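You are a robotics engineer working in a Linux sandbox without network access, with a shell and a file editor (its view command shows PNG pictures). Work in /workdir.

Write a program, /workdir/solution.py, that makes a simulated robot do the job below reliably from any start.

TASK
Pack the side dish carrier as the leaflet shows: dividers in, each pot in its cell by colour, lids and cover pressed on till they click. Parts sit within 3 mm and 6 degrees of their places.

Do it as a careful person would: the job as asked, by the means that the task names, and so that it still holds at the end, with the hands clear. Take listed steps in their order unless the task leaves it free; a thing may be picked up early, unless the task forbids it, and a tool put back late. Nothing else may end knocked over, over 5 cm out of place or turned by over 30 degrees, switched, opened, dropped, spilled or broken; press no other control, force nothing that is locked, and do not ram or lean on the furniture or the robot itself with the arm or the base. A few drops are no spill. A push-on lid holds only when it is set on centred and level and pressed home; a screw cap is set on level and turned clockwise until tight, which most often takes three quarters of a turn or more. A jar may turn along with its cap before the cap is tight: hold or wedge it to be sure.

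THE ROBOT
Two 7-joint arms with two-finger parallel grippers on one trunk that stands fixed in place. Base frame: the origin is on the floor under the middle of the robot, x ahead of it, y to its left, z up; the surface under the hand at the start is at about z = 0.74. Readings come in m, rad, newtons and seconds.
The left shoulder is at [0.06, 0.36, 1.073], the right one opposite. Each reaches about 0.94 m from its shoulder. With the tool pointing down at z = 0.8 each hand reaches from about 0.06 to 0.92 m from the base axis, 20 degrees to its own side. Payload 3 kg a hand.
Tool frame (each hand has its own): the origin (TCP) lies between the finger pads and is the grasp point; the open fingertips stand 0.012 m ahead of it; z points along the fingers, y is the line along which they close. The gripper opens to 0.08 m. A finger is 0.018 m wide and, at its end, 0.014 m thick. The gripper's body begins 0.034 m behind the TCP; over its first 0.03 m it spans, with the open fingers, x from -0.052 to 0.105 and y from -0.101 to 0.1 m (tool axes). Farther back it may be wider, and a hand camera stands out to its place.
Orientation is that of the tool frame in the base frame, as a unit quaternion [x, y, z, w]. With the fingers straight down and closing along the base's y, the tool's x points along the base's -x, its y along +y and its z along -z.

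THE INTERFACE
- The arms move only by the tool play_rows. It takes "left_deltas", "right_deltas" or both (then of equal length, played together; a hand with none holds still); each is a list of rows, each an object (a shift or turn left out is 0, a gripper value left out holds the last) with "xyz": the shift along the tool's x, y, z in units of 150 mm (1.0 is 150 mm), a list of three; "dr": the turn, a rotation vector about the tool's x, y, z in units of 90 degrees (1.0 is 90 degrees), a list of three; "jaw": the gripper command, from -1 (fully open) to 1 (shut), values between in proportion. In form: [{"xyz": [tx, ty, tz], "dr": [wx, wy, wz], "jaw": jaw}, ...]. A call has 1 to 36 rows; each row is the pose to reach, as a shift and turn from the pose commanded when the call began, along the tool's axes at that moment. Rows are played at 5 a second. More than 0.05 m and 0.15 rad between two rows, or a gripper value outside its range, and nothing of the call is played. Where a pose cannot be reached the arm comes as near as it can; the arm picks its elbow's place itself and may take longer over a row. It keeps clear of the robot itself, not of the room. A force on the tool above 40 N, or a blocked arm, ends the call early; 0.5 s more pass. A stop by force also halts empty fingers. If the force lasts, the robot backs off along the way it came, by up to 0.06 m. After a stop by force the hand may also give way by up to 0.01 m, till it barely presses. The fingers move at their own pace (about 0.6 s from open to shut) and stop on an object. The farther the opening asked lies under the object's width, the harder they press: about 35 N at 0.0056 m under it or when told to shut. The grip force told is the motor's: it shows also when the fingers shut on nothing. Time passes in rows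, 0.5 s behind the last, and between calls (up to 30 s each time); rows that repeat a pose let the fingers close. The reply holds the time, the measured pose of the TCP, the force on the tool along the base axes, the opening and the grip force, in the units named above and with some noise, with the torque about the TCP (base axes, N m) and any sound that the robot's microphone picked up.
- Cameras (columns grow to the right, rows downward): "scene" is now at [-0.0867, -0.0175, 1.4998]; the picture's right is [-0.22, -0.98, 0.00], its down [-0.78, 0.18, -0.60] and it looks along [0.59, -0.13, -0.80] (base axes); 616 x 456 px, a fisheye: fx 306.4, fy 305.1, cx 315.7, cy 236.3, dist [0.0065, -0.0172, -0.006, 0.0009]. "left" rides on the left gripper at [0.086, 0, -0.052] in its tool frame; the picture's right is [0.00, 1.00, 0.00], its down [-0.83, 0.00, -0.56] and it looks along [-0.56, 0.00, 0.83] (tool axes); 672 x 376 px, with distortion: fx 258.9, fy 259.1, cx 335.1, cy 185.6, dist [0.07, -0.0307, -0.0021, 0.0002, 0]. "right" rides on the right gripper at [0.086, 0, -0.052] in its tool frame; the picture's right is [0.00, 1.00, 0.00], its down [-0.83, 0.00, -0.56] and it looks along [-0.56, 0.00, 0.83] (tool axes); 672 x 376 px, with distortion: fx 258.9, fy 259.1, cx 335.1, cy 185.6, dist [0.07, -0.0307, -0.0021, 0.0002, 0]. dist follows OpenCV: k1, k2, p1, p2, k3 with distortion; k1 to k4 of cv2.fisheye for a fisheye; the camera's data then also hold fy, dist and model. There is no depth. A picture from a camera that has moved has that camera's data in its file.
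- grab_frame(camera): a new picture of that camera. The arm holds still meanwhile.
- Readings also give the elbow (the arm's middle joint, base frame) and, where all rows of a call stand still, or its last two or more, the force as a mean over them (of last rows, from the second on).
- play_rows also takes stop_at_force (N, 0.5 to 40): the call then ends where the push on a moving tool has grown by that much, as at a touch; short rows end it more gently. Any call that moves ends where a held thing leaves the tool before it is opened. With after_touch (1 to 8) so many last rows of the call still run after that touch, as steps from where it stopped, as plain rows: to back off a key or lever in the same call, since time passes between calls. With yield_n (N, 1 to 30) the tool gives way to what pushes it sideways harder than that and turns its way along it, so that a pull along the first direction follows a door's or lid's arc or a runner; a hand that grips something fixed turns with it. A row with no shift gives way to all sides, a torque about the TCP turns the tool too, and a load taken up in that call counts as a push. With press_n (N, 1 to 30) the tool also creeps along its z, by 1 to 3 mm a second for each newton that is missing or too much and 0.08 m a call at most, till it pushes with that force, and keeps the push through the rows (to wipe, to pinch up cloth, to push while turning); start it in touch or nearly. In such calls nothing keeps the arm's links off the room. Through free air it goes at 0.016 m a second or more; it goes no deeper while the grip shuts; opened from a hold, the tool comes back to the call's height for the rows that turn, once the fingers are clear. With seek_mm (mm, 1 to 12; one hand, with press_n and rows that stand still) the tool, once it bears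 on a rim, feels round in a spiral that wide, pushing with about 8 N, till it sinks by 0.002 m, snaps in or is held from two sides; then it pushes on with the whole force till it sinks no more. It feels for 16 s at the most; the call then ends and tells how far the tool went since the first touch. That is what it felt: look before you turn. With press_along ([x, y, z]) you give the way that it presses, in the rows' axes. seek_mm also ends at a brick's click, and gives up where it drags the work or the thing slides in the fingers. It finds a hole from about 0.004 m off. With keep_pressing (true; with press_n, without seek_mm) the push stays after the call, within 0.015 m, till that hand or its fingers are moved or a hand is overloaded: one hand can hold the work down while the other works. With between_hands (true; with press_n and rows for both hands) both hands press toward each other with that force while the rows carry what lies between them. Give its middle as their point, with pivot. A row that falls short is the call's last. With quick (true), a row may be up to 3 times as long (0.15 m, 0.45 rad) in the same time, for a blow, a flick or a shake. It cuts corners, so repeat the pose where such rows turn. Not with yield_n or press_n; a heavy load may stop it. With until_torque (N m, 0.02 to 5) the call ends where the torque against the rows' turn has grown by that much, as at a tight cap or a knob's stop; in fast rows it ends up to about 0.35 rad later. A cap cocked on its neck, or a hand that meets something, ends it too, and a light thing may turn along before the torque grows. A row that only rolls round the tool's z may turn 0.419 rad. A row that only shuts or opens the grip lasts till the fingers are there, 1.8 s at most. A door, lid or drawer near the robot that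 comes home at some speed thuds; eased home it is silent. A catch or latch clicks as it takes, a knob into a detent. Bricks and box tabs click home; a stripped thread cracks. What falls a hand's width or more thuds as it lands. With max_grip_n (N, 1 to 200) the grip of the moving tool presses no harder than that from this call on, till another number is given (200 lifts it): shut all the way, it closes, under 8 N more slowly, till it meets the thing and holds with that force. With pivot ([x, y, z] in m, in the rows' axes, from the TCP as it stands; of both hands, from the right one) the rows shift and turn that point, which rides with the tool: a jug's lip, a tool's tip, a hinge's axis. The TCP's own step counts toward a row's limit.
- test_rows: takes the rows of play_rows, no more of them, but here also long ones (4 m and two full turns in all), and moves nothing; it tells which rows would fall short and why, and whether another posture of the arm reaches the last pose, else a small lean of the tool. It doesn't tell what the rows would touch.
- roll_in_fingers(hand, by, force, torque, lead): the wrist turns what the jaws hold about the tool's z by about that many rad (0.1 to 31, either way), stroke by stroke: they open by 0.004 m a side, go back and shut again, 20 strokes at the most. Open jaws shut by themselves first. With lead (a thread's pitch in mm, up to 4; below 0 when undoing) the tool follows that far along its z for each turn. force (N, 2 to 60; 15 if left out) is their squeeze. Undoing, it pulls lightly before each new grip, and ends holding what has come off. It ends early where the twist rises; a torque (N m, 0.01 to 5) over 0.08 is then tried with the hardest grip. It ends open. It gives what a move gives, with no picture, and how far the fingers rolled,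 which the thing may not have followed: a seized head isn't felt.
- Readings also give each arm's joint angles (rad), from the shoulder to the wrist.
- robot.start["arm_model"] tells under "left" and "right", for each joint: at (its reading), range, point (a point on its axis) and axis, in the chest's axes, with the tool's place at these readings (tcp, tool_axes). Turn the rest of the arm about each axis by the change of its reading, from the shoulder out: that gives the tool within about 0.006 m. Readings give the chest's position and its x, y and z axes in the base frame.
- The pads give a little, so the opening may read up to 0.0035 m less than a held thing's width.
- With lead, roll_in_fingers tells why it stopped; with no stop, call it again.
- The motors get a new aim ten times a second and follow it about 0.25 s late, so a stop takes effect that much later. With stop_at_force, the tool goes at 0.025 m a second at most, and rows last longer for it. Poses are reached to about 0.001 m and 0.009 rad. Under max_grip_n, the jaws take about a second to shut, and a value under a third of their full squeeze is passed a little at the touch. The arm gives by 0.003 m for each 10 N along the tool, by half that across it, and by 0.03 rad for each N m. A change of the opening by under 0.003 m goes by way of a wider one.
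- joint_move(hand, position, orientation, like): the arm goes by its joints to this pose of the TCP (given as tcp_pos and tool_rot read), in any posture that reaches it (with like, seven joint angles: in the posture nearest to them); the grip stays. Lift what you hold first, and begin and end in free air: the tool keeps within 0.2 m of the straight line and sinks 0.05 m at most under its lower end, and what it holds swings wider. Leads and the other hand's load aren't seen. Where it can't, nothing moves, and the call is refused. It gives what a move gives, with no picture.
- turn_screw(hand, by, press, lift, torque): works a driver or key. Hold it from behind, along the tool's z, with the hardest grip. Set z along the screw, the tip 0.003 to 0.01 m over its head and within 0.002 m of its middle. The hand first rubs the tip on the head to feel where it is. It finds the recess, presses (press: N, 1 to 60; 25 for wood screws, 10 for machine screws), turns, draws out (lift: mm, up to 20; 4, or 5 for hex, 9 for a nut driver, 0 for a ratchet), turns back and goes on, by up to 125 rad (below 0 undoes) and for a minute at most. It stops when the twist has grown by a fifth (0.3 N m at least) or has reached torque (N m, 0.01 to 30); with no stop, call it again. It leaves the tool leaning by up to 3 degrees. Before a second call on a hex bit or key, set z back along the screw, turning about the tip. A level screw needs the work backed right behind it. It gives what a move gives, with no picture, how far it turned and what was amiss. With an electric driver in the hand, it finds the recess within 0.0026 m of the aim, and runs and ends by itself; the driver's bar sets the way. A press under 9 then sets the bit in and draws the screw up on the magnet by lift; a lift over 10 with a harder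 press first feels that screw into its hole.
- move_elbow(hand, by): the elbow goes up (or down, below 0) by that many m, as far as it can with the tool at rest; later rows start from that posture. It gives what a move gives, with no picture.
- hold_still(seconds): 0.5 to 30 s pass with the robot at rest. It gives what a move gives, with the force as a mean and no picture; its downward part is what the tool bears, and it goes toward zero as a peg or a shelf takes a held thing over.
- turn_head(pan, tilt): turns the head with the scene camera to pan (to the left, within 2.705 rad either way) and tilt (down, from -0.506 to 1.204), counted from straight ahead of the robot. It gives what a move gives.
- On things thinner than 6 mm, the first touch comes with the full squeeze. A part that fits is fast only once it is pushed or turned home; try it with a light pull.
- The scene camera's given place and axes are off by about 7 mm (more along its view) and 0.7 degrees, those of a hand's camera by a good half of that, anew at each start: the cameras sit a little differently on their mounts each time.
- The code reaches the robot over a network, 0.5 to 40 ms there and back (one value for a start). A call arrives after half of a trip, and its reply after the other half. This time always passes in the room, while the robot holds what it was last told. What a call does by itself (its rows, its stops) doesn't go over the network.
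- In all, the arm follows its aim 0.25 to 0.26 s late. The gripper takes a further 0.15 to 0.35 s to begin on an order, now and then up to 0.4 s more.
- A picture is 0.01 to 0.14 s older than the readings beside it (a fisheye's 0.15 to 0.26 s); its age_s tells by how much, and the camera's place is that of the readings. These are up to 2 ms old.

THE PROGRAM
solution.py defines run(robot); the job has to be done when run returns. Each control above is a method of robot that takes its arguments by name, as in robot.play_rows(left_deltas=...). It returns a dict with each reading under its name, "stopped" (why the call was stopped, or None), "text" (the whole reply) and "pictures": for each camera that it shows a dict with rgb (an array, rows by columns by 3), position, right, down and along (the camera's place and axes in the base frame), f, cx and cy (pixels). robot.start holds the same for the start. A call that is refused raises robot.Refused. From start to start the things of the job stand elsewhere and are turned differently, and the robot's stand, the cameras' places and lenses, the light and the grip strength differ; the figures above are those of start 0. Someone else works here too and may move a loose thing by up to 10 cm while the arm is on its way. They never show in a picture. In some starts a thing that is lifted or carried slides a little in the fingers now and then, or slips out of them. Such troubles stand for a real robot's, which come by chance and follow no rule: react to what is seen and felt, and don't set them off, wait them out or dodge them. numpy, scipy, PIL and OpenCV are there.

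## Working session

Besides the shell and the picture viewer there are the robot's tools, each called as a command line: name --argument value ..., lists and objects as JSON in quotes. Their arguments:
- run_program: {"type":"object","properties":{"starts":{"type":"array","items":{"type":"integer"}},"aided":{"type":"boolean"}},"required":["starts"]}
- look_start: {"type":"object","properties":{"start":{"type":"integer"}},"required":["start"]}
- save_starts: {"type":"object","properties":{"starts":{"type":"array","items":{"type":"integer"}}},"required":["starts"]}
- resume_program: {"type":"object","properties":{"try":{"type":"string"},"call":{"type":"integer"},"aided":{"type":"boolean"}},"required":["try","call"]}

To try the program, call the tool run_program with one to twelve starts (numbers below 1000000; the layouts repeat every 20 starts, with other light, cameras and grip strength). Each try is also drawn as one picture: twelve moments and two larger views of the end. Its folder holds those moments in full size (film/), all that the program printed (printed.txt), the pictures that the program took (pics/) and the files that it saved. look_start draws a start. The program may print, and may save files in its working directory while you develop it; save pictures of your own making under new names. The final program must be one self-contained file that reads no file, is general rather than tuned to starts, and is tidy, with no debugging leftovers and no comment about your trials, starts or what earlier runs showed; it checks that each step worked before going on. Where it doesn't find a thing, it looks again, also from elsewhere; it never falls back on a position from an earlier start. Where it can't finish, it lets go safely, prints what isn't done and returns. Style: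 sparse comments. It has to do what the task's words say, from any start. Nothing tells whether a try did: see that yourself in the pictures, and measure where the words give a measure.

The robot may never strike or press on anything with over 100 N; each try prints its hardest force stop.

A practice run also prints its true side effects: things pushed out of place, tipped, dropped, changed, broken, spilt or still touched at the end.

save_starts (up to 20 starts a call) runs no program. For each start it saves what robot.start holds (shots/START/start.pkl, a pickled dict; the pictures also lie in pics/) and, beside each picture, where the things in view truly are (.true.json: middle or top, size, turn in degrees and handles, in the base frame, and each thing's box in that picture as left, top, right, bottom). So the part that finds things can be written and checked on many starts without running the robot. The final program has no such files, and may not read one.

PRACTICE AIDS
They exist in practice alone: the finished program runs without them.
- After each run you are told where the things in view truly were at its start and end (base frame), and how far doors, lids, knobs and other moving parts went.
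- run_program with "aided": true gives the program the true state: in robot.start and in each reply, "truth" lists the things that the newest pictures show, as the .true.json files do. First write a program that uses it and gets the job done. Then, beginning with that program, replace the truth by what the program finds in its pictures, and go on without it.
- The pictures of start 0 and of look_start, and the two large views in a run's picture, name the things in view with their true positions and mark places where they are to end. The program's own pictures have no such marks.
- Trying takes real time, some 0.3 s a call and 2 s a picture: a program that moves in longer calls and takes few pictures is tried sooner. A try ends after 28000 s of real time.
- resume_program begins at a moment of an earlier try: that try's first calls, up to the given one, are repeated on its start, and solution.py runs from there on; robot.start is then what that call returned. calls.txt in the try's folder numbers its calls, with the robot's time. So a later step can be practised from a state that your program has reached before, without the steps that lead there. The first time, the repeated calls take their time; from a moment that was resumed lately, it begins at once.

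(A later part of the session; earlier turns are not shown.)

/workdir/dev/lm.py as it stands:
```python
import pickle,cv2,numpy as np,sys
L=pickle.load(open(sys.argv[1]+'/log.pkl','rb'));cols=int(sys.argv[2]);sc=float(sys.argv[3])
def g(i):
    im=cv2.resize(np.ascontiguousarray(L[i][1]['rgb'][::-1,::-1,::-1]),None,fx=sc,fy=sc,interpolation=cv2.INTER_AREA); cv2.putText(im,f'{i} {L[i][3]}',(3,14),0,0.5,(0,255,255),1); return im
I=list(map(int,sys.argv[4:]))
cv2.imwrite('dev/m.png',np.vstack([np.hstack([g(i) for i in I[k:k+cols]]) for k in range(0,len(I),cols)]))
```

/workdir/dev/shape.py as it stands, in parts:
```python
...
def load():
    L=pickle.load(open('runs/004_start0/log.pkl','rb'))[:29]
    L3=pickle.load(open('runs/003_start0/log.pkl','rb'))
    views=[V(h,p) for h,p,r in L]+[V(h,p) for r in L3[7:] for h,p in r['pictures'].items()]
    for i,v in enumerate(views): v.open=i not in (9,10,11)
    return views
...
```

View /workdir/dev/m2.png

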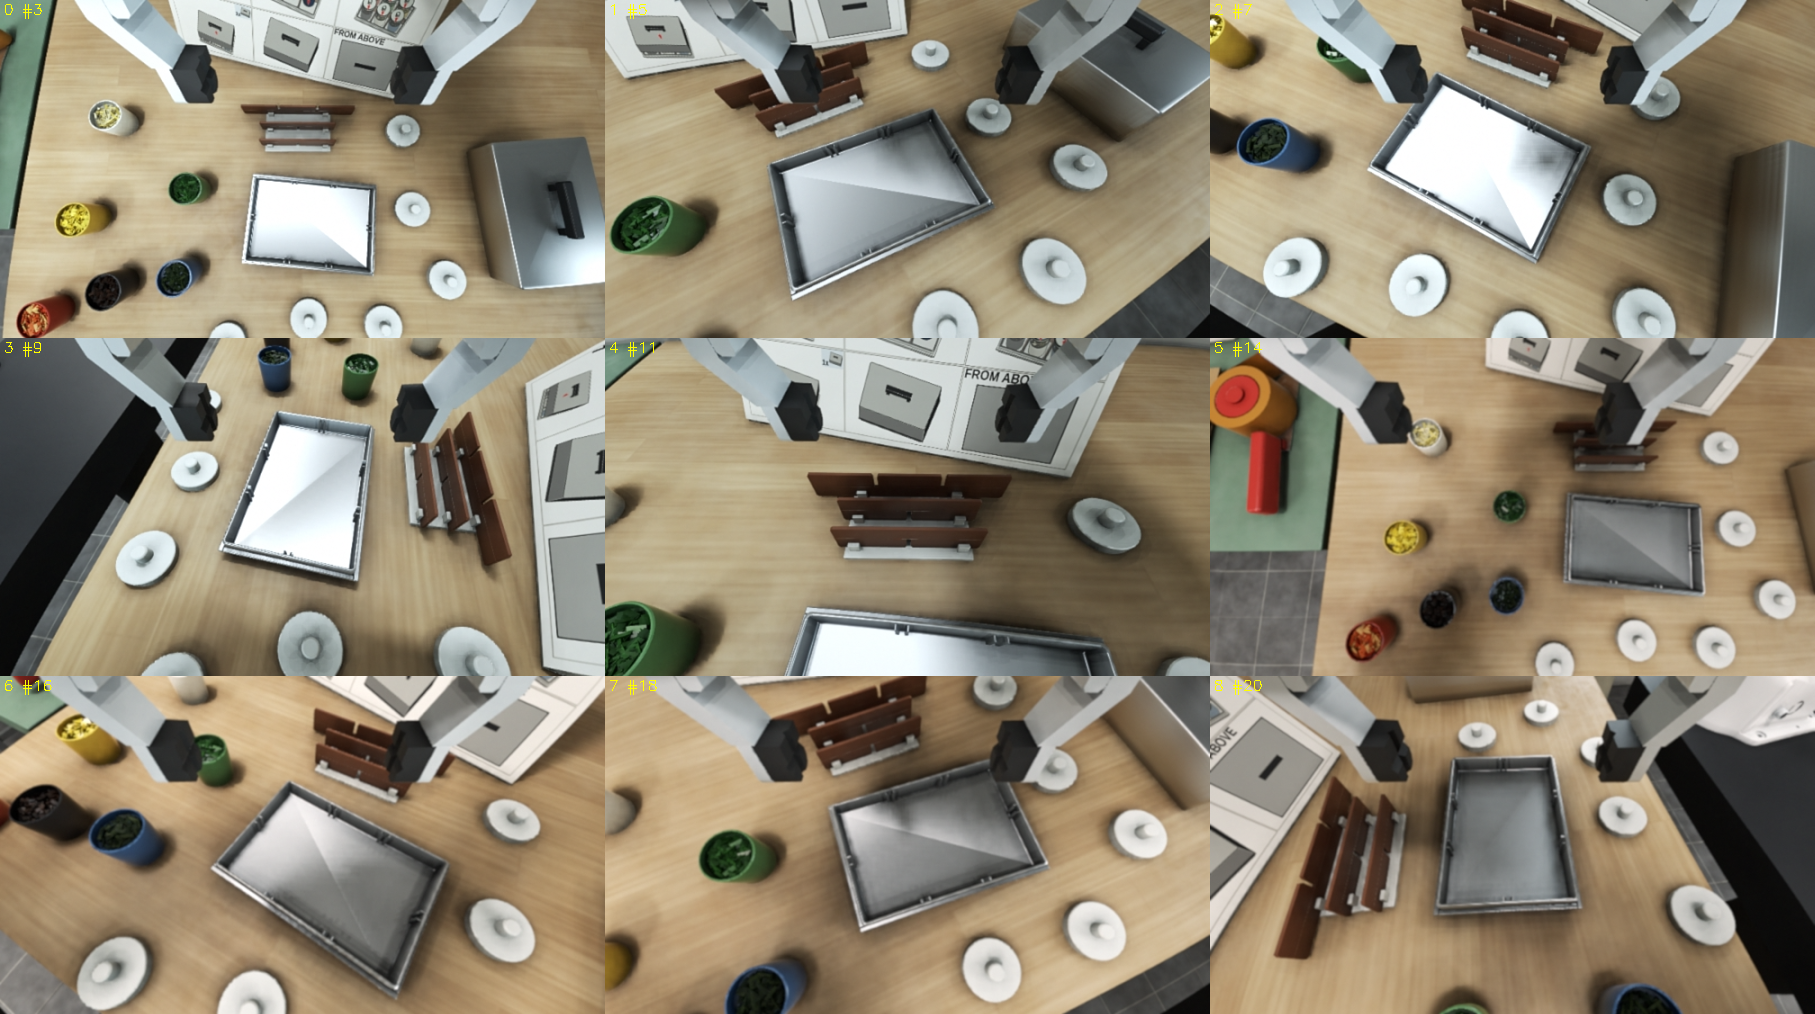

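View /workdir/dev/m3.png

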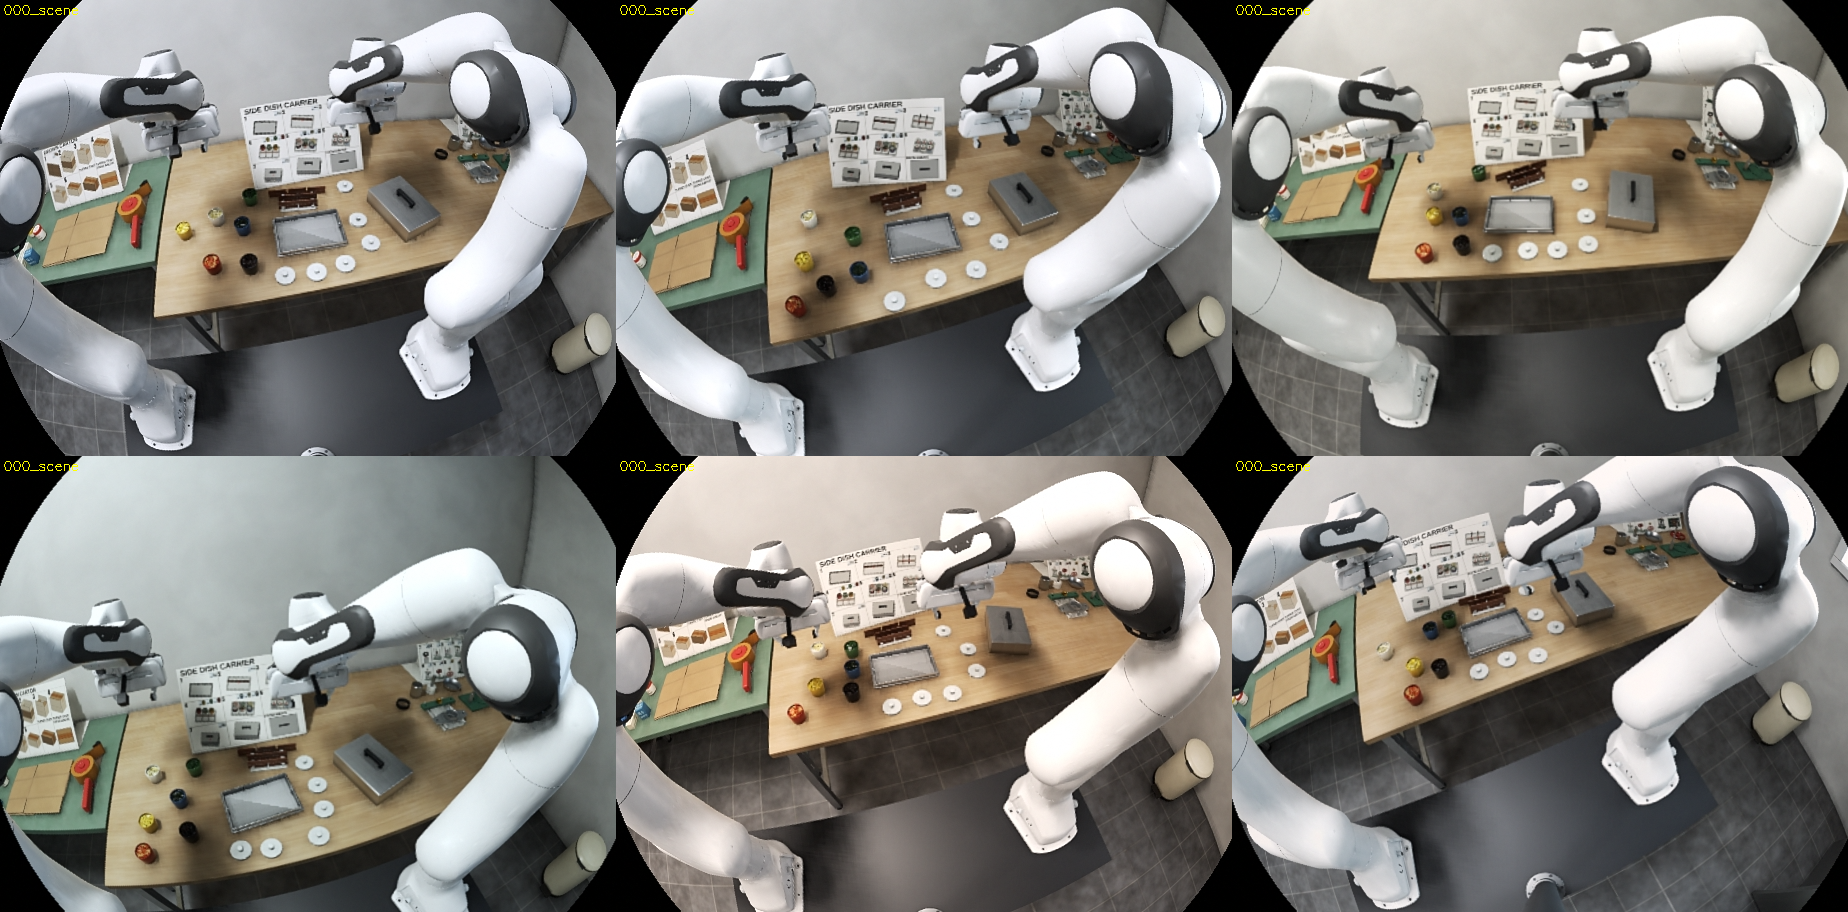

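```bash
cd /workdir && python dev/lm.py runs/005_start0 3 0.95 0 1 2 3 4 5 6 7 12 13 14 15 && cp dev/m.png dev/m2.png && python dev/lm.py runs/005_start0 3 0.95 18 20 21 22 23 24 26 28 29 30 31 32; cat dev/lib1.py
```

```text
import numpy as np, cv2, pickle, json
from scipy.spatial.transform import Rotation as Rot
np.set_printoptions(suppress=True,linewidth=200)
DOWN = np.diag([-1.0, 1.0, -1.0]); UP=np.array([0,0,1.])
def rz(a): return Rot.from_rotvec([0, 0, a]).as_matrix()
def ry(a): return Rot.from_rotvec([0, a, 0]).as_matrix()
def down(yaw=0.0, pitch=0.0): return rz(yaw) @ ry(-pitch) @ DOWN
class Bot:
    def __init__(s, robot):
        s.r = robot; s.last = robot.start; s.log=[]; s.keys=set(robot.start); s.f=open('trace.txt','w')
    def pose(s, h):
        return np.array(s.last[h+'_tcp_pos']), Rot.from_quat(s.last[h+'_tool_rot']).as_matrix()
    def show(s,h,tag,p,R):
        q,Q = s.pose(h)
        print(h[0], tag, 'z',q[2], 'e', np.round((q-p)*1000,1), np.round(Rot.from_matrix(Q@R.T).as_rotvec()*1000).astype(int), 'F', s.last[h+'_wrist_force'], 'w', s.last[h+'_gripper_width'],s.last[h+'_grip_force'], s.last['stopped'] or '', {k:v for k,v in s.last.items() if k not in s.keys and 'allow' not in k} or '',file=s.f,flush=True)
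    def move(s, h, p, R, step=0.04, width=None, hold=0, tag='move', **kw):
        p0, R0 = s.pose(h)
        d = R0.T @ (np.array(p)-p0); w = Rot.from_matrix(R0.T @ R).as_rotvec()
        n = int(max(1, np.ceil(np.linalg.norm(d)/step), np.ceil(np.linalg.norm(w)/0.13)))
        rows = [{'xyz': list(d*i/n/0.15), 'dr': list(w*i/n/(np.pi/2))} for i in list(range(1, n+1))+[n]*hold]
        if width is not None: rows[0]['jaw']=1-width/0.04
        s.last = s.r.play_rows(**{h+'_deltas': rows}, **kw)
        if tag: s.show(h,tag,p,R)
    def shift(s,h,d,ref,**kw):
        p,R=s.pose(h); tag=kw.pop('tag','shift'); s.move(h,p+d,R,tag=None,**kw); s.show(h,tag,*ref)
    def settle(s,h,p,R,n=2):
        for i in range(n): s.move(h,p,R,tag=' settle')
    def grab(s,h,tag=''):
        r = s.r.grab_frame(camera=h)
        s.log.append((h,r['pictures'][h],{k:v for k,v in s.last.items() if k!='pictures'},tag))
    def dump(s): pickle.dump(s.log, open('log.pkl','wb'))
    def pick(s,h,p,R,w,z=0.86,**kw):
        p=np.array(p); print('PICK',file=s.f)
        s.move(h,[p[0],p[1],z],R,width=w,tag=None); s.move(h,p+UP*0.025,R,step=.02,tag=None); s.settle(h,p+UP*0.025,R,1)
        s.shift(h,[0,0,p[2]-s.pose(h)[0][2]],(p,R),step=0.005,stop_at_force=8); s.settle(h,p,R,1)
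        s.shift(h,0*UP,(p,R),width=0,hold=2,tag='shut',**kw); s.grab(h,'grip')
        s.shift(h,UP*(z-p[2]),(p,R),step=0.015,hold=3,tag='lift')
    def place(s,h,p,R,above,w,press=None,z=0.86):
        p=np.array(p); print('PLACE',file=s.f)
        s.move(h,[p[0],p[1],z],R,step=0.03,tag=None); s.move(h,p+UP*above,R,step=.015); s.settle(h,p+UP*above,R,3); s.grab(h,'held')
        s.shift(h,-UP*(above+0.008),(p,R),step=0.004,stop_at_force=5,tag='down')
        if press:
            s.shift(h,0*UP,(p,R),hold=10,press_n=press,tag='press'); print(s.last['text'][-300:],file=s.f) if 0 else 0
        s.grab(h,'seated')
        s.shift(h,0*UP,(p,R),width=w,hold=1,tag='open')
        s.move(h,[p[0],p[1],z],R,step=0.02,tag=None); s.grab(h,'after')
```

View /workdir/dev/m2.png

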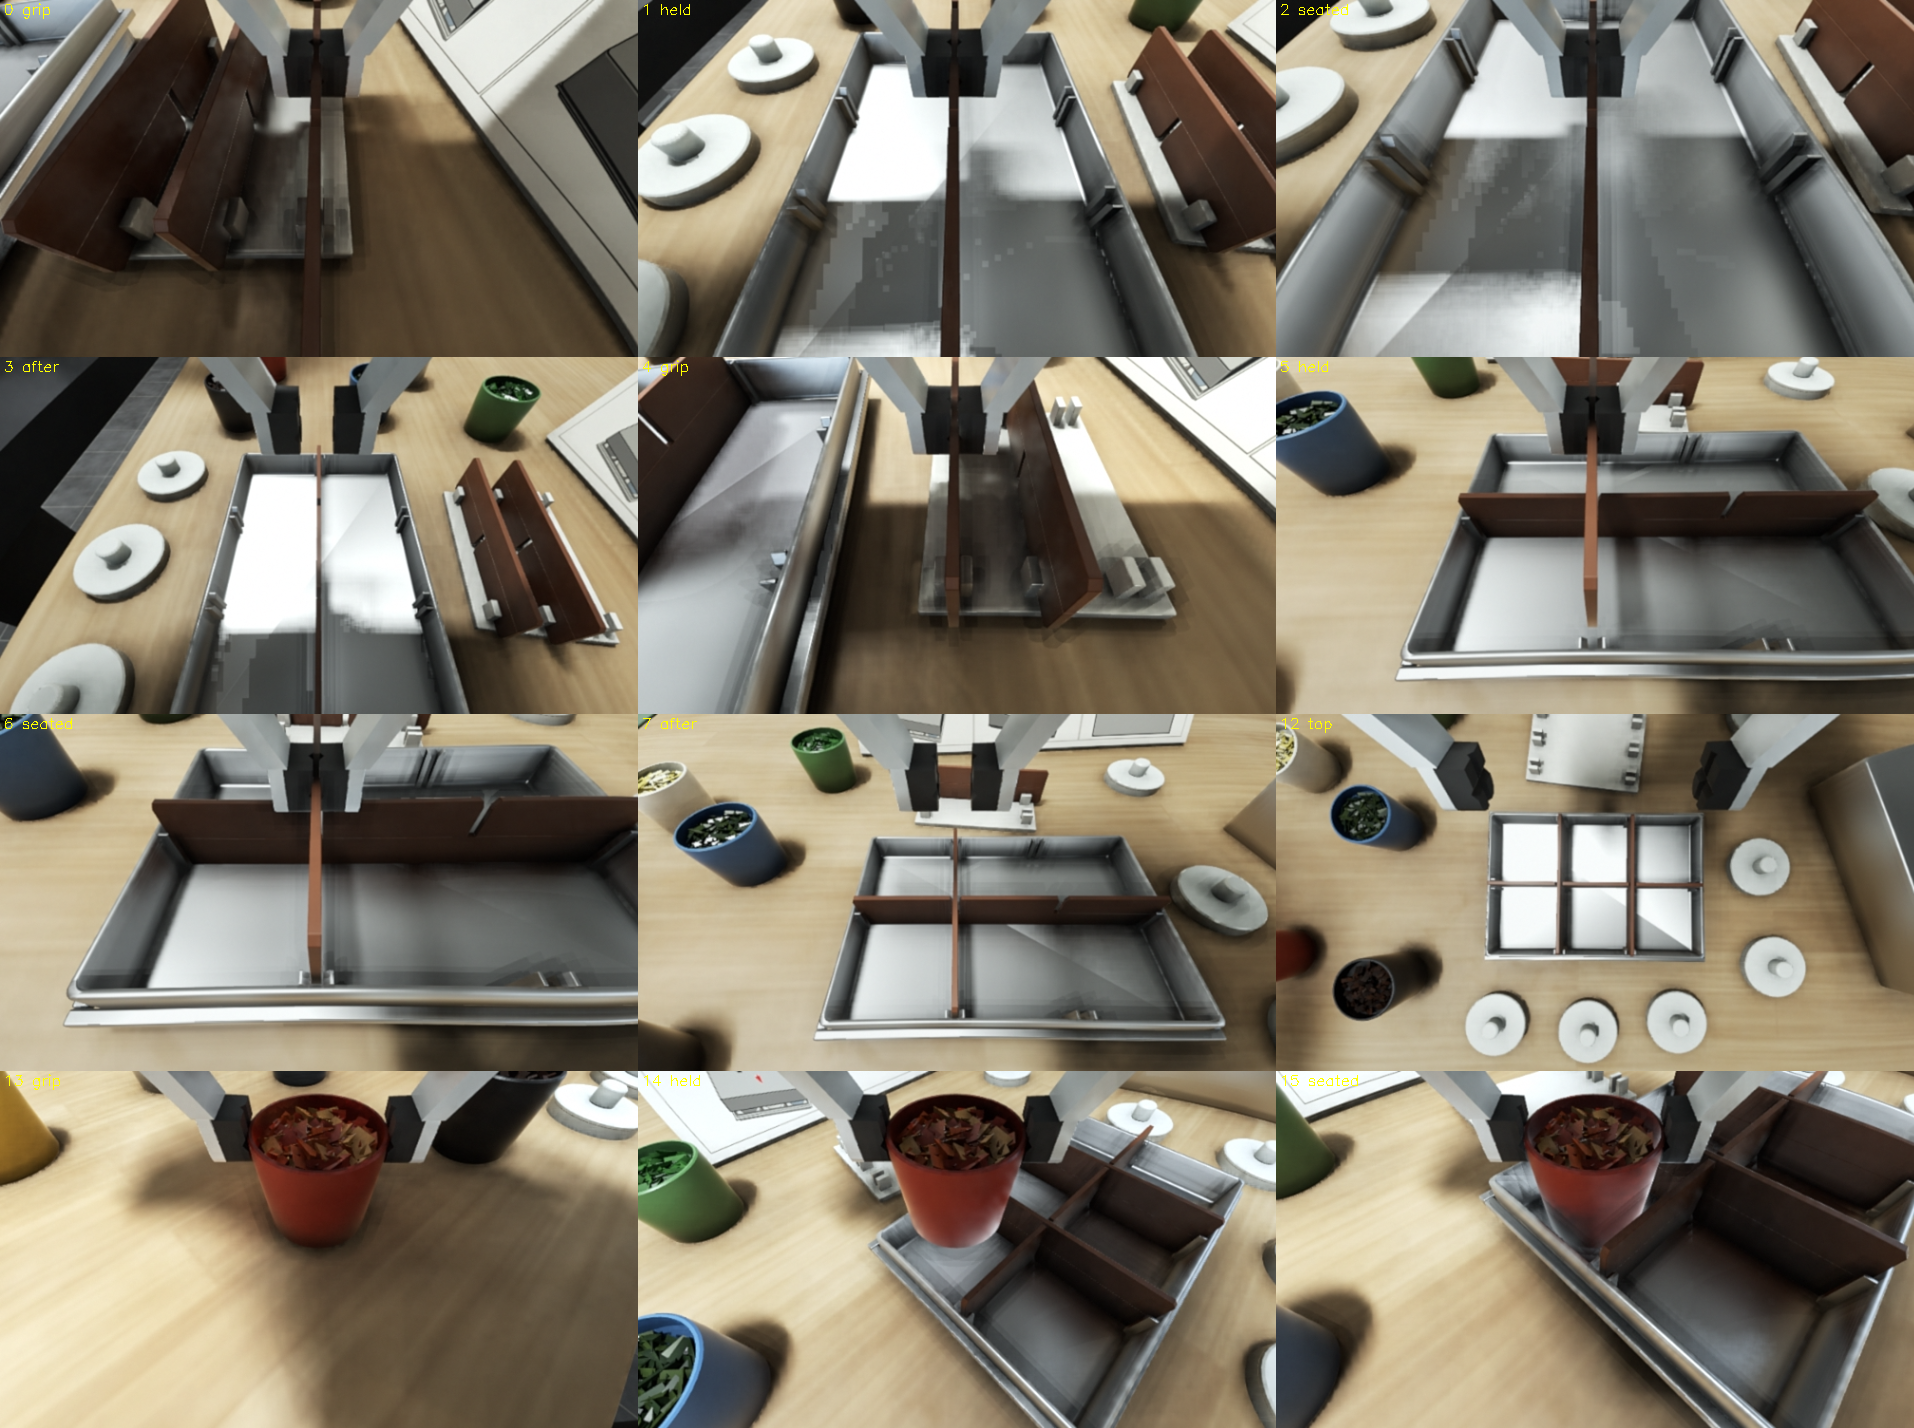

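View /workdir/dev/m.png

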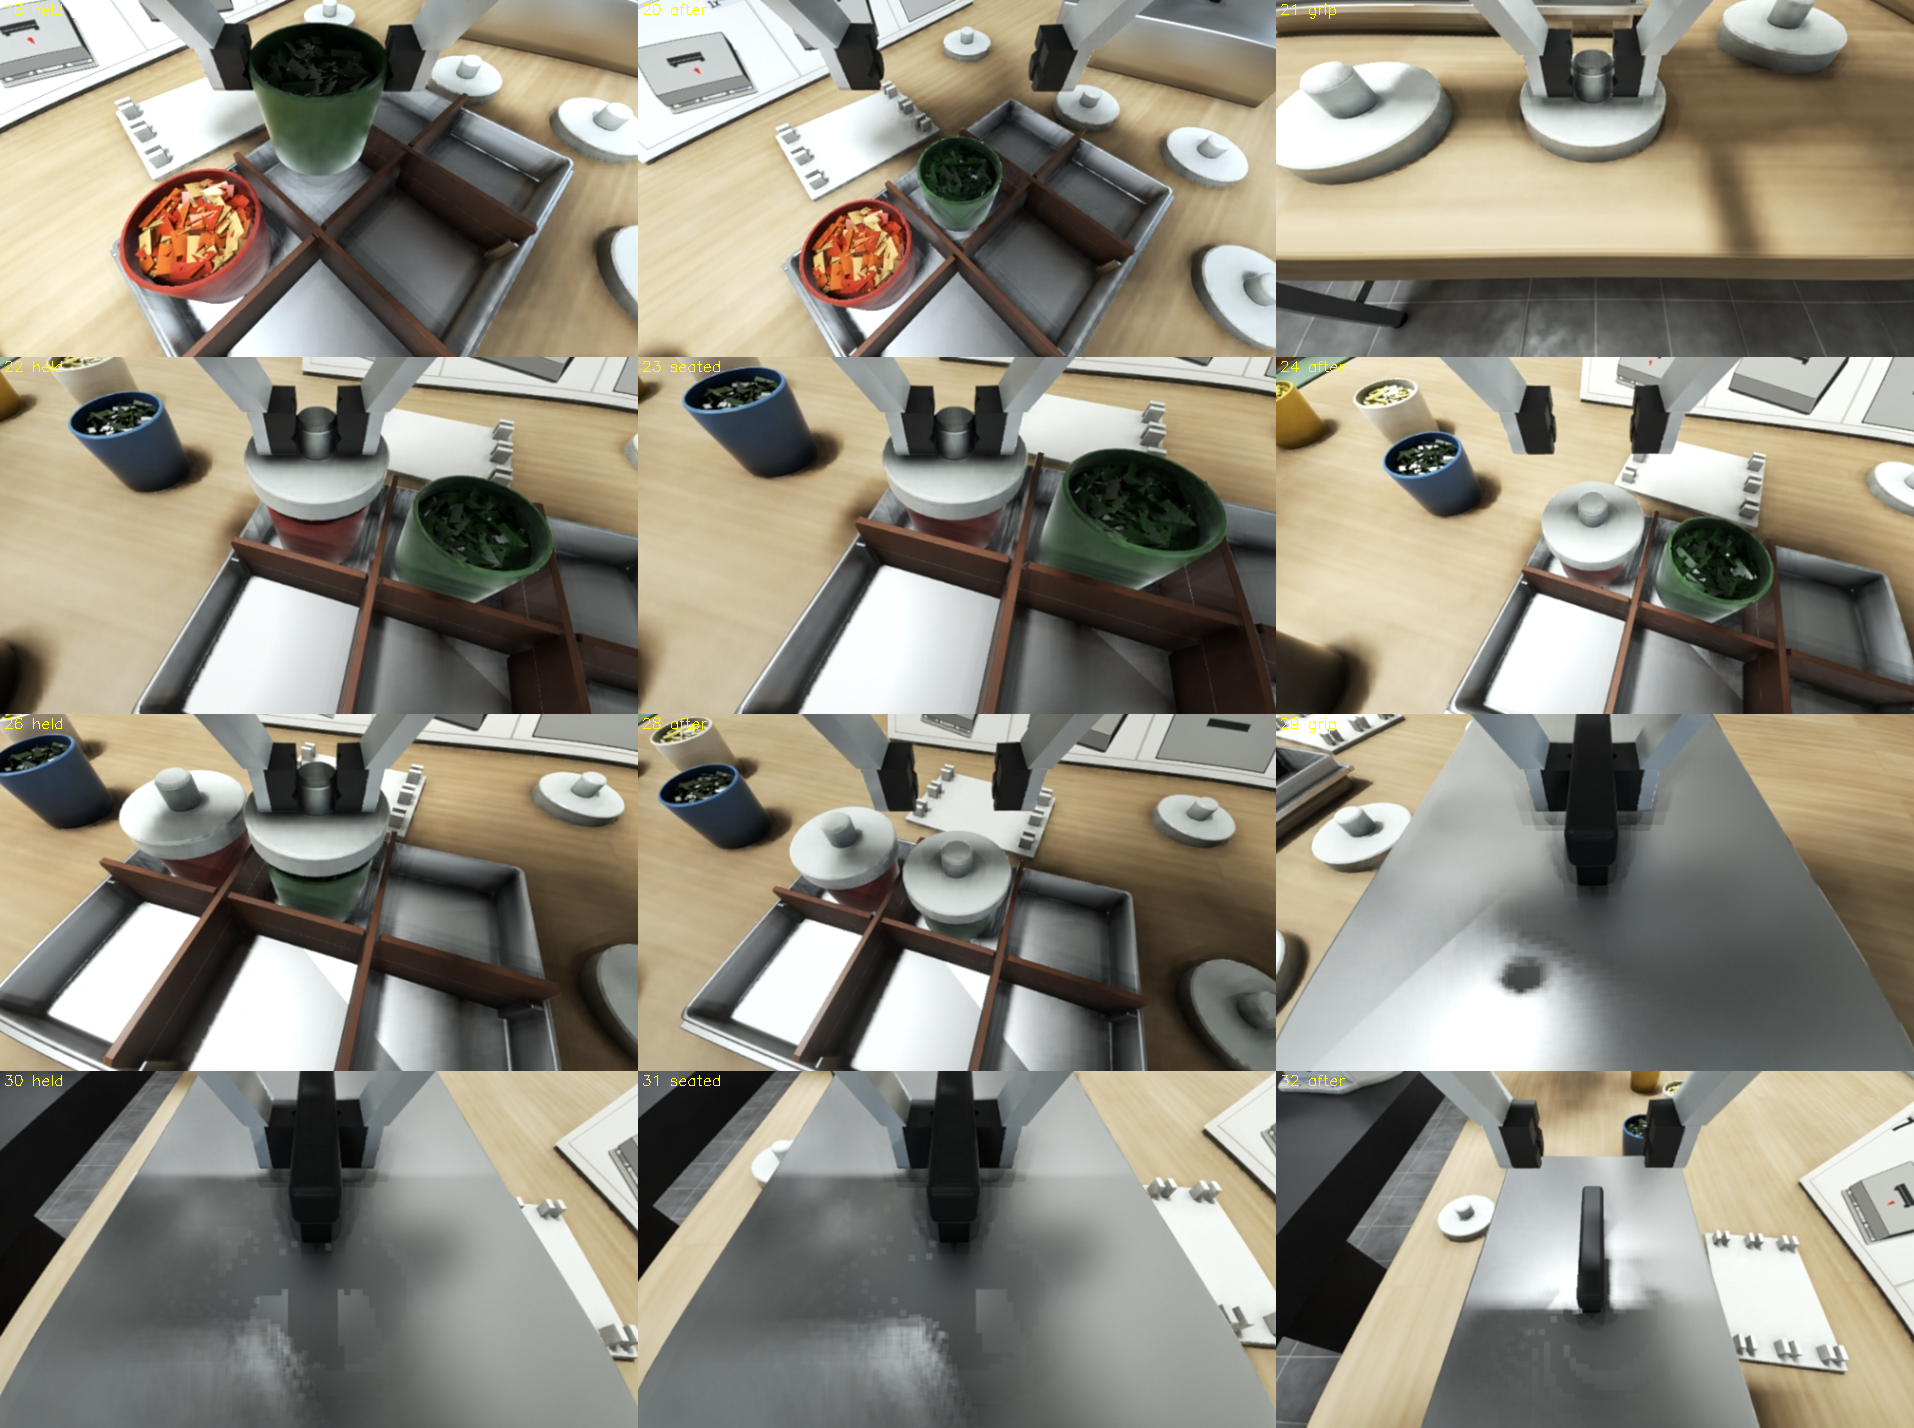

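```bash
cd /workdir && cat > dev/t1.py <<'E'
import pickle,numpy as np,cv2,glob
np.set_printoptions(suppress=True,linewidth=220,precision=2)
for run in ['runs/005_start0']+sorted(glob.glob('runs/007*')):
    L=pickle.load(open(run+'/log.pkl','rb'))
    out=[]
    for e in L[::3] if '005' in run else L:
        im=e[1]['rgb'].astype(np.float32); px=im[::3,::3].reshape(-1,3); px=px[(px.min(1)>70)&(px.max(1)<245)]
        g=np.ones(3)
        for t in (.16,.08,.05):
            q=px/g; ok=np.ptp(q,axis=1)/q.max(1)<t; g=np.median(px[ok]/px[ok].mean(1,keepdims=True),0)
        R,G,B=(im/g).transpose(2,0,1)
        w=(R-B>0.2*R)&(R-B<0.55*R)&(R>G)&(G>B)&(R>60); k=np.median(((R-G)/(G-B+1e-3))[w])
        out.append(f"{e[0][0]}{100*g[0]/g[1]:.0f}/{100*g[2]/g[1]:.0f} k{100*k:.0f} s{100*np.median(((R-B)/(R+1))[w]):.0f}")
    print(run[5:],' | '.join(out))
print({k:v for k,v in L[0][2].items() if k not in('text','truth')}); print({k:v for k,v in L[0][1].items() if k!='rgb'})
S=pickle.load(open(run+'/start.pkl','rb')); print(S.keys()); print(S['truth'][:2], len(S['truth']))
E
python dev/t1.py
```

```text
005_start0 r99/97 k88 s42 | r97/99 k71 s32 | r97/99 k68 s26 | r97/99 k74 s34 | r97/99 k73 s32 | l97/100 k70 s30 | l96/100 k70 s30 | r97/98 k77 s36 | r97/98 k71 s27 | r97/99 k78 s39 | r96/99 k69 s25
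007_start1 r96/99 k71 s29 | r95/101 k74 s33 | r94/101 k81 s34 | r95/101 k75 s33 | r97/98 k73 s33 | l102/97 k74 s34 | l101/97 k81 s35 | l100/99 k78 s35 | l102/96 k75 s33
007_start11 r99/98 k75 s32 | r99/98 k75 s34 | r98/98 k81 s36 | r99/98 k75 s33 | r100/97 k74 s34 | l103/97 k74 s33 | l103/97 k78 s34
007_start12 r99/106 k79 s35 | r98/105 k84 s33 | r98/105 k90 s35 | r99/104 k83 s32 | r101/102 k89 s35 | l103/101 k78 s33 | l103/101 k85 s35 | l103/101 k87 s34 | l102/101 k89 s35
007_start17 r106/93 k66 s31 | r105/94 k67 s32 | r104/95 k79 s37 | r106/93 k64 s31 | r106/93 k80 s37 | l105/94 k66 s33 | l104/94 k72 s34 | l104/94 k69 s32 | l104/94 k70 s34
007_start2 r99/97 k74 s33 | r98/98 k72 s33 | r98/97 k80 s37 | r99/97 k68 s31 | r99/96 k75 s33 | l107/93 k70 s33 | l107/92 k72 s32 | l106/94 k72 s33 | l108/92 k71 s33
007_start3 r98/97 k76 s33 | r97/98 k73 s33 | r97/98 k81 s35 | r98/97 k75 s31 | r99/96 k74 s33 | l97/102 k75 s35 | l98/100 k77 s34 | l97/101 k80 s34 | l100/99 k70 s31
007_start7 r99/100 k61 s30 | r98/100 k70 s32 | r98/100 k82 s37 | r99/100 k62 s31 | r98/99 k78 s35 | l101/97 k58 s31 | l100/97 k69 s33 | l99/99 k63 s30 | l100/98 k70 s33
007_start9 r97/99 k77 s30 | r98/98 k74 s31 | r97/98 k85 s34 | r100/97 k73 s29 | r100/96 k78 s36 | l95/102 k77 s34 | l96/100 k79 s34 | l96/101 k79 s32 | l98/98 k76 s31
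{'stopped': None, 'clock': 5.0, 'left_tcp_pos': [0.4203, 0.5214, 1.0007], 'left_tool_rot': [-0.097, 0.995, -0.002, 0.0], 'left_wrist_force': [-0.1, 0.2, -0.3], 'left_wrist_torque': [-0.01, 0.02, -0.03], 'left_gripper_width': 0.0804, 'left_grip_force': 0.1, 'left_joint angles': [-0.098, -0.389, -0.33, 2.653, -0.157, 0.864, -0.105], 'left_elbow': [0.01, 0.3842, 1.3951], 'right_tcp_pos': [0.5434, -0.1506, 1.0702], 'right_tool_rot': [0.0, 0.975, -0.001, -0.222], 'right_wrist_force': [-0.7, 0.7, -0.2], 'right_wrist_torque': [0.01, -0.01, 0.0], 'right_gripper_width': 0.08, 'right_grip_force': 0.0, 'right_joint angles': [0.176, 0.206, 0.19, 1.768, 0.119, 1.593, 0.347], 'right_elbow': [0.1987, -0.3189, 1.3678], "right joints allow a turn about the tool's z of": [1.745, -4.014], 'chest position': [-0.0001, -0.0002, 1.073], 'chest axes': [[1.0, 0.0002, 0.0001], [-0.0002, 1.0, 0.0], [-0.0001, 0.0, 1.0]], 'head pan, tilt': [-0.435, 1.023]}
{'position': array([ 0.49, -0.15,  1.15]), 'right': array([-0.,  1., -0.]), 'down': array([0.99, 0.  , 0.15]), 'along': array([ 0.15, -0.  , -0.99]), 'f': 258.9, 'cx': 335.1, 'cy': 185.6, 'fy': 259.1, 'dist': array([ 0.07, -0.03, -0.  ,  0.  ,  0.  ]), 'model': 'radial', 'age_s': 0.021}
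dict_keys(['stopped', 'text', 'clock', 'left_tcp_pos', 'left_tool_rot', 'left_wrist_force', 'left_wrist_torque', 'left_gripper_width', 'left_grip_force', 'left_joint angles', 'left_elbow', 'right_tcp_pos', 'right_tool_rot', 'right_wrist_force', 'right_wrist_torque', 'right_gripper_width', 'right_grip_force', 'right_joint angles', 'right_elbow', 'chest position', 'chest axes', 'head pan, tilt', 'truth', 'pictures', 'arm_model'])
[{'name': 'carrier pan', 'centre': [0.605, -0.17, 0.753], 'size': [0.217, 0.149, 0.026], 'yaw': -90.0, 'tilt': 0, 'foot_top_z': [0.74, 0.766]}, {'name': 'long divider', 'centre': [0.792, -0.193, 0.762], 'size': [0.199, 0.003, 0.034], 'yaw': -95.0, 'tilt': 0, 'foot_top_z': [0.745, 0.779]}] 16
```

```bash
cd /workdir && cat > dev/t2.py <<'E'
import pickle,numpy as np,cv2,glob,json
from scipy.optimize import least_squares
from scipy.spatial.transform import Rotation as Rot
np.set_printoptions(suppress=True,linewidth=220,precision=3)
def proj(p,P):
    X=(P-p['position'])@np.array([p['right'],p['down'],p['along']]).T
    r=np.hypot(X[...,0],X[...,1]);t=np.arctan2(r,X[...,2]);k=p['dist'];g=t*(1+k[0]*t**2+k[1]*t**4+k[2]*t**6+k[3]*t**8)/r
    return np.stack([p['f']*X[...,0]*g+p['cx'],p['fy']*X[...,1]*g+p['cy']],-1)
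def plane(q,u,v):
    x,y,a,l=q[:4];R=Rot.from_rotvec([0,0,a]).as_matrix()
    return np.stack([v*np.sin(l),-u,v*np.cos(l)],-1)@R.T+[x,y,0.742]
p=pickle.load(open('shots/1/start.pkl','rb'))['pictures']['scene']
obs=np.array([[214,103],[327,98],[215,186],[331,179]])
r=least_squares(lambda q:(proj(p,plane(q,np.array([-1,1,-1,1])*q[4],np.array([1,1,0,0])*q[5]))-obs).ravel(),[.75,-.1,0,.6,.165,.25]);print(r.x,r.fun)
q0=r.x
U,V=np.meshgrid(np.linspace(-1.08,1.08,150)*q0[4],np.linspace(1.05,-.1,115)*q0[5])
def rect(p,q,bl=0):
    im=p['rgb'] if not bl else cv2.GaussianBlur(p['rgb'].astype(np.float32),(0,0),bl)
    return cv2.remap(im,proj(p,plane(q,U,V)).astype(np.float32),None,cv2.INTER_CUBIC)
def feat(a): a=a[::3,::3].astype(float);a=a[...,2];return (a-a.mean())/a.std()
ref=feat(rect(p,q0,1.2));ims=[]
for s in range(20):
    p=pickle.load(open(f'shots/{s}/start.pkl','rb'))['pictures']['scene'];T=json.load(open(f'shots/{s}/pics/000_scene.true.json'))['things'];d=np.array(T[1]['centre'])
    B=cv2.GaussianBlur(p['rgb'][...,2].astype(np.float32),(0,0),1.2)
    def sc(q):
        a=cv2.remap(B,proj(p,plane([*q,q0[3]],U[::3,::3],V[::3,::3])).astype(np.float32),None,1);return -((a-a.mean())/a.std()*ref).mean()
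    from scipy.optimize import minimize
    best=min(([d[0]+x,d[1]+y,a] for x in np.arange(.03,.2,.01) for y in np.arange(-.15,.15,.015) for a in np.arange(-.4,.41,.1)),key=sc)
    r=minimize(sc,best,method='Nelder-Mead');q=r.x
    n=np.array([np.cos(q[2]),np.sin(q[2])]);print(s,q,round(r.fun,2),'gap',round((q[:2]-d[:2])@n,3),'rel yaw',round(np.degrees(q[2])-T[1]['yaw']-90))
    ims.append(cv2.resize(rect(p,[*q,q0[3]])[...,::-1],None,fx=2.4,fy=2.4,interpolation=cv2.INTER_CUBIC))
cv2.imwrite('dev/m.png',np.vstack([np.hstack(ims[i:i+5]) for i in range(0,20,5)]))
E
python dev/t2.py
```

```text
[ 0.743 -0.124 -0.261  0.805  0.216  0.32 ] [ 0.225  1.22   0.229 -1.211 -0.114 -0.523 -0.222  0.524]
0 [ 0.738 -0.189 -0.   ] -0.69 gap 0.067 rel yaw 7
1 [ 0.743 -0.124 -0.261] -1.0 gap 0.077 rel yaw -15
2 [ 0.857  0.008 -0.   ] -0.75 gap 0.103 rel yaw -21
3 [ 0.723 -0.026 -0.048] -0.79 gap 0.072 rel yaw 5
4 [ 0.755 -0.044 -0.   ] -0.84 gap 0.111 rel yaw -12
5 [ 0.804 -0.047 -0.132] -0.92 gap 0.089 rel yaw -5
6 [ 0.825  0.058 -0.195] -0.88 gap 0.083 rel yaw -26
7 [ 0.891 -0.124  0.098] -0.78 gap 0.088 rel yaw 2
8 [ 0.743  0.092 -0.144] -0.84 gap 0.038 rel yaw -9
9 [ 0.837 -0.089 -0.   ] -0.82 gap 0.045 rel yaw 5
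10 [ 0.882 -0.141  0.099] -0.83 gap 0.092 rel yaw 3
11 [ 0.861 -0.035 -0.112] -0.53 gap 0.071 rel yaw -13
12 [ 0.839  0.098 -0.   ] -0.82 gap 0.07 rel yaw -5
13 [ 0.741 -0.072  0.182] -0.8 gap 0.101 rel yaw 5
14 [ 0.773 -0.146 -0.15 ] -0.76 gap 0.109 rel yaw -25
15 [ 0.755 -0.039 -0.125] -0.91 gap 0.073 rel yaw -10
16 [ 0.908 -0.08  -0.   ] -0.75 gap 0.104 rel yaw -6
17 [ 0.8   -0.112 -0.   ] -0.77 gap 0.099 rel yaw -10
18 [ 0.888 -0.116 -0.139] -0.85 gap 0.08 rel yaw -7
19 [ 0.862 -0.105 -0.   ] -0.8 gap 0.08 rel yaw 3
```

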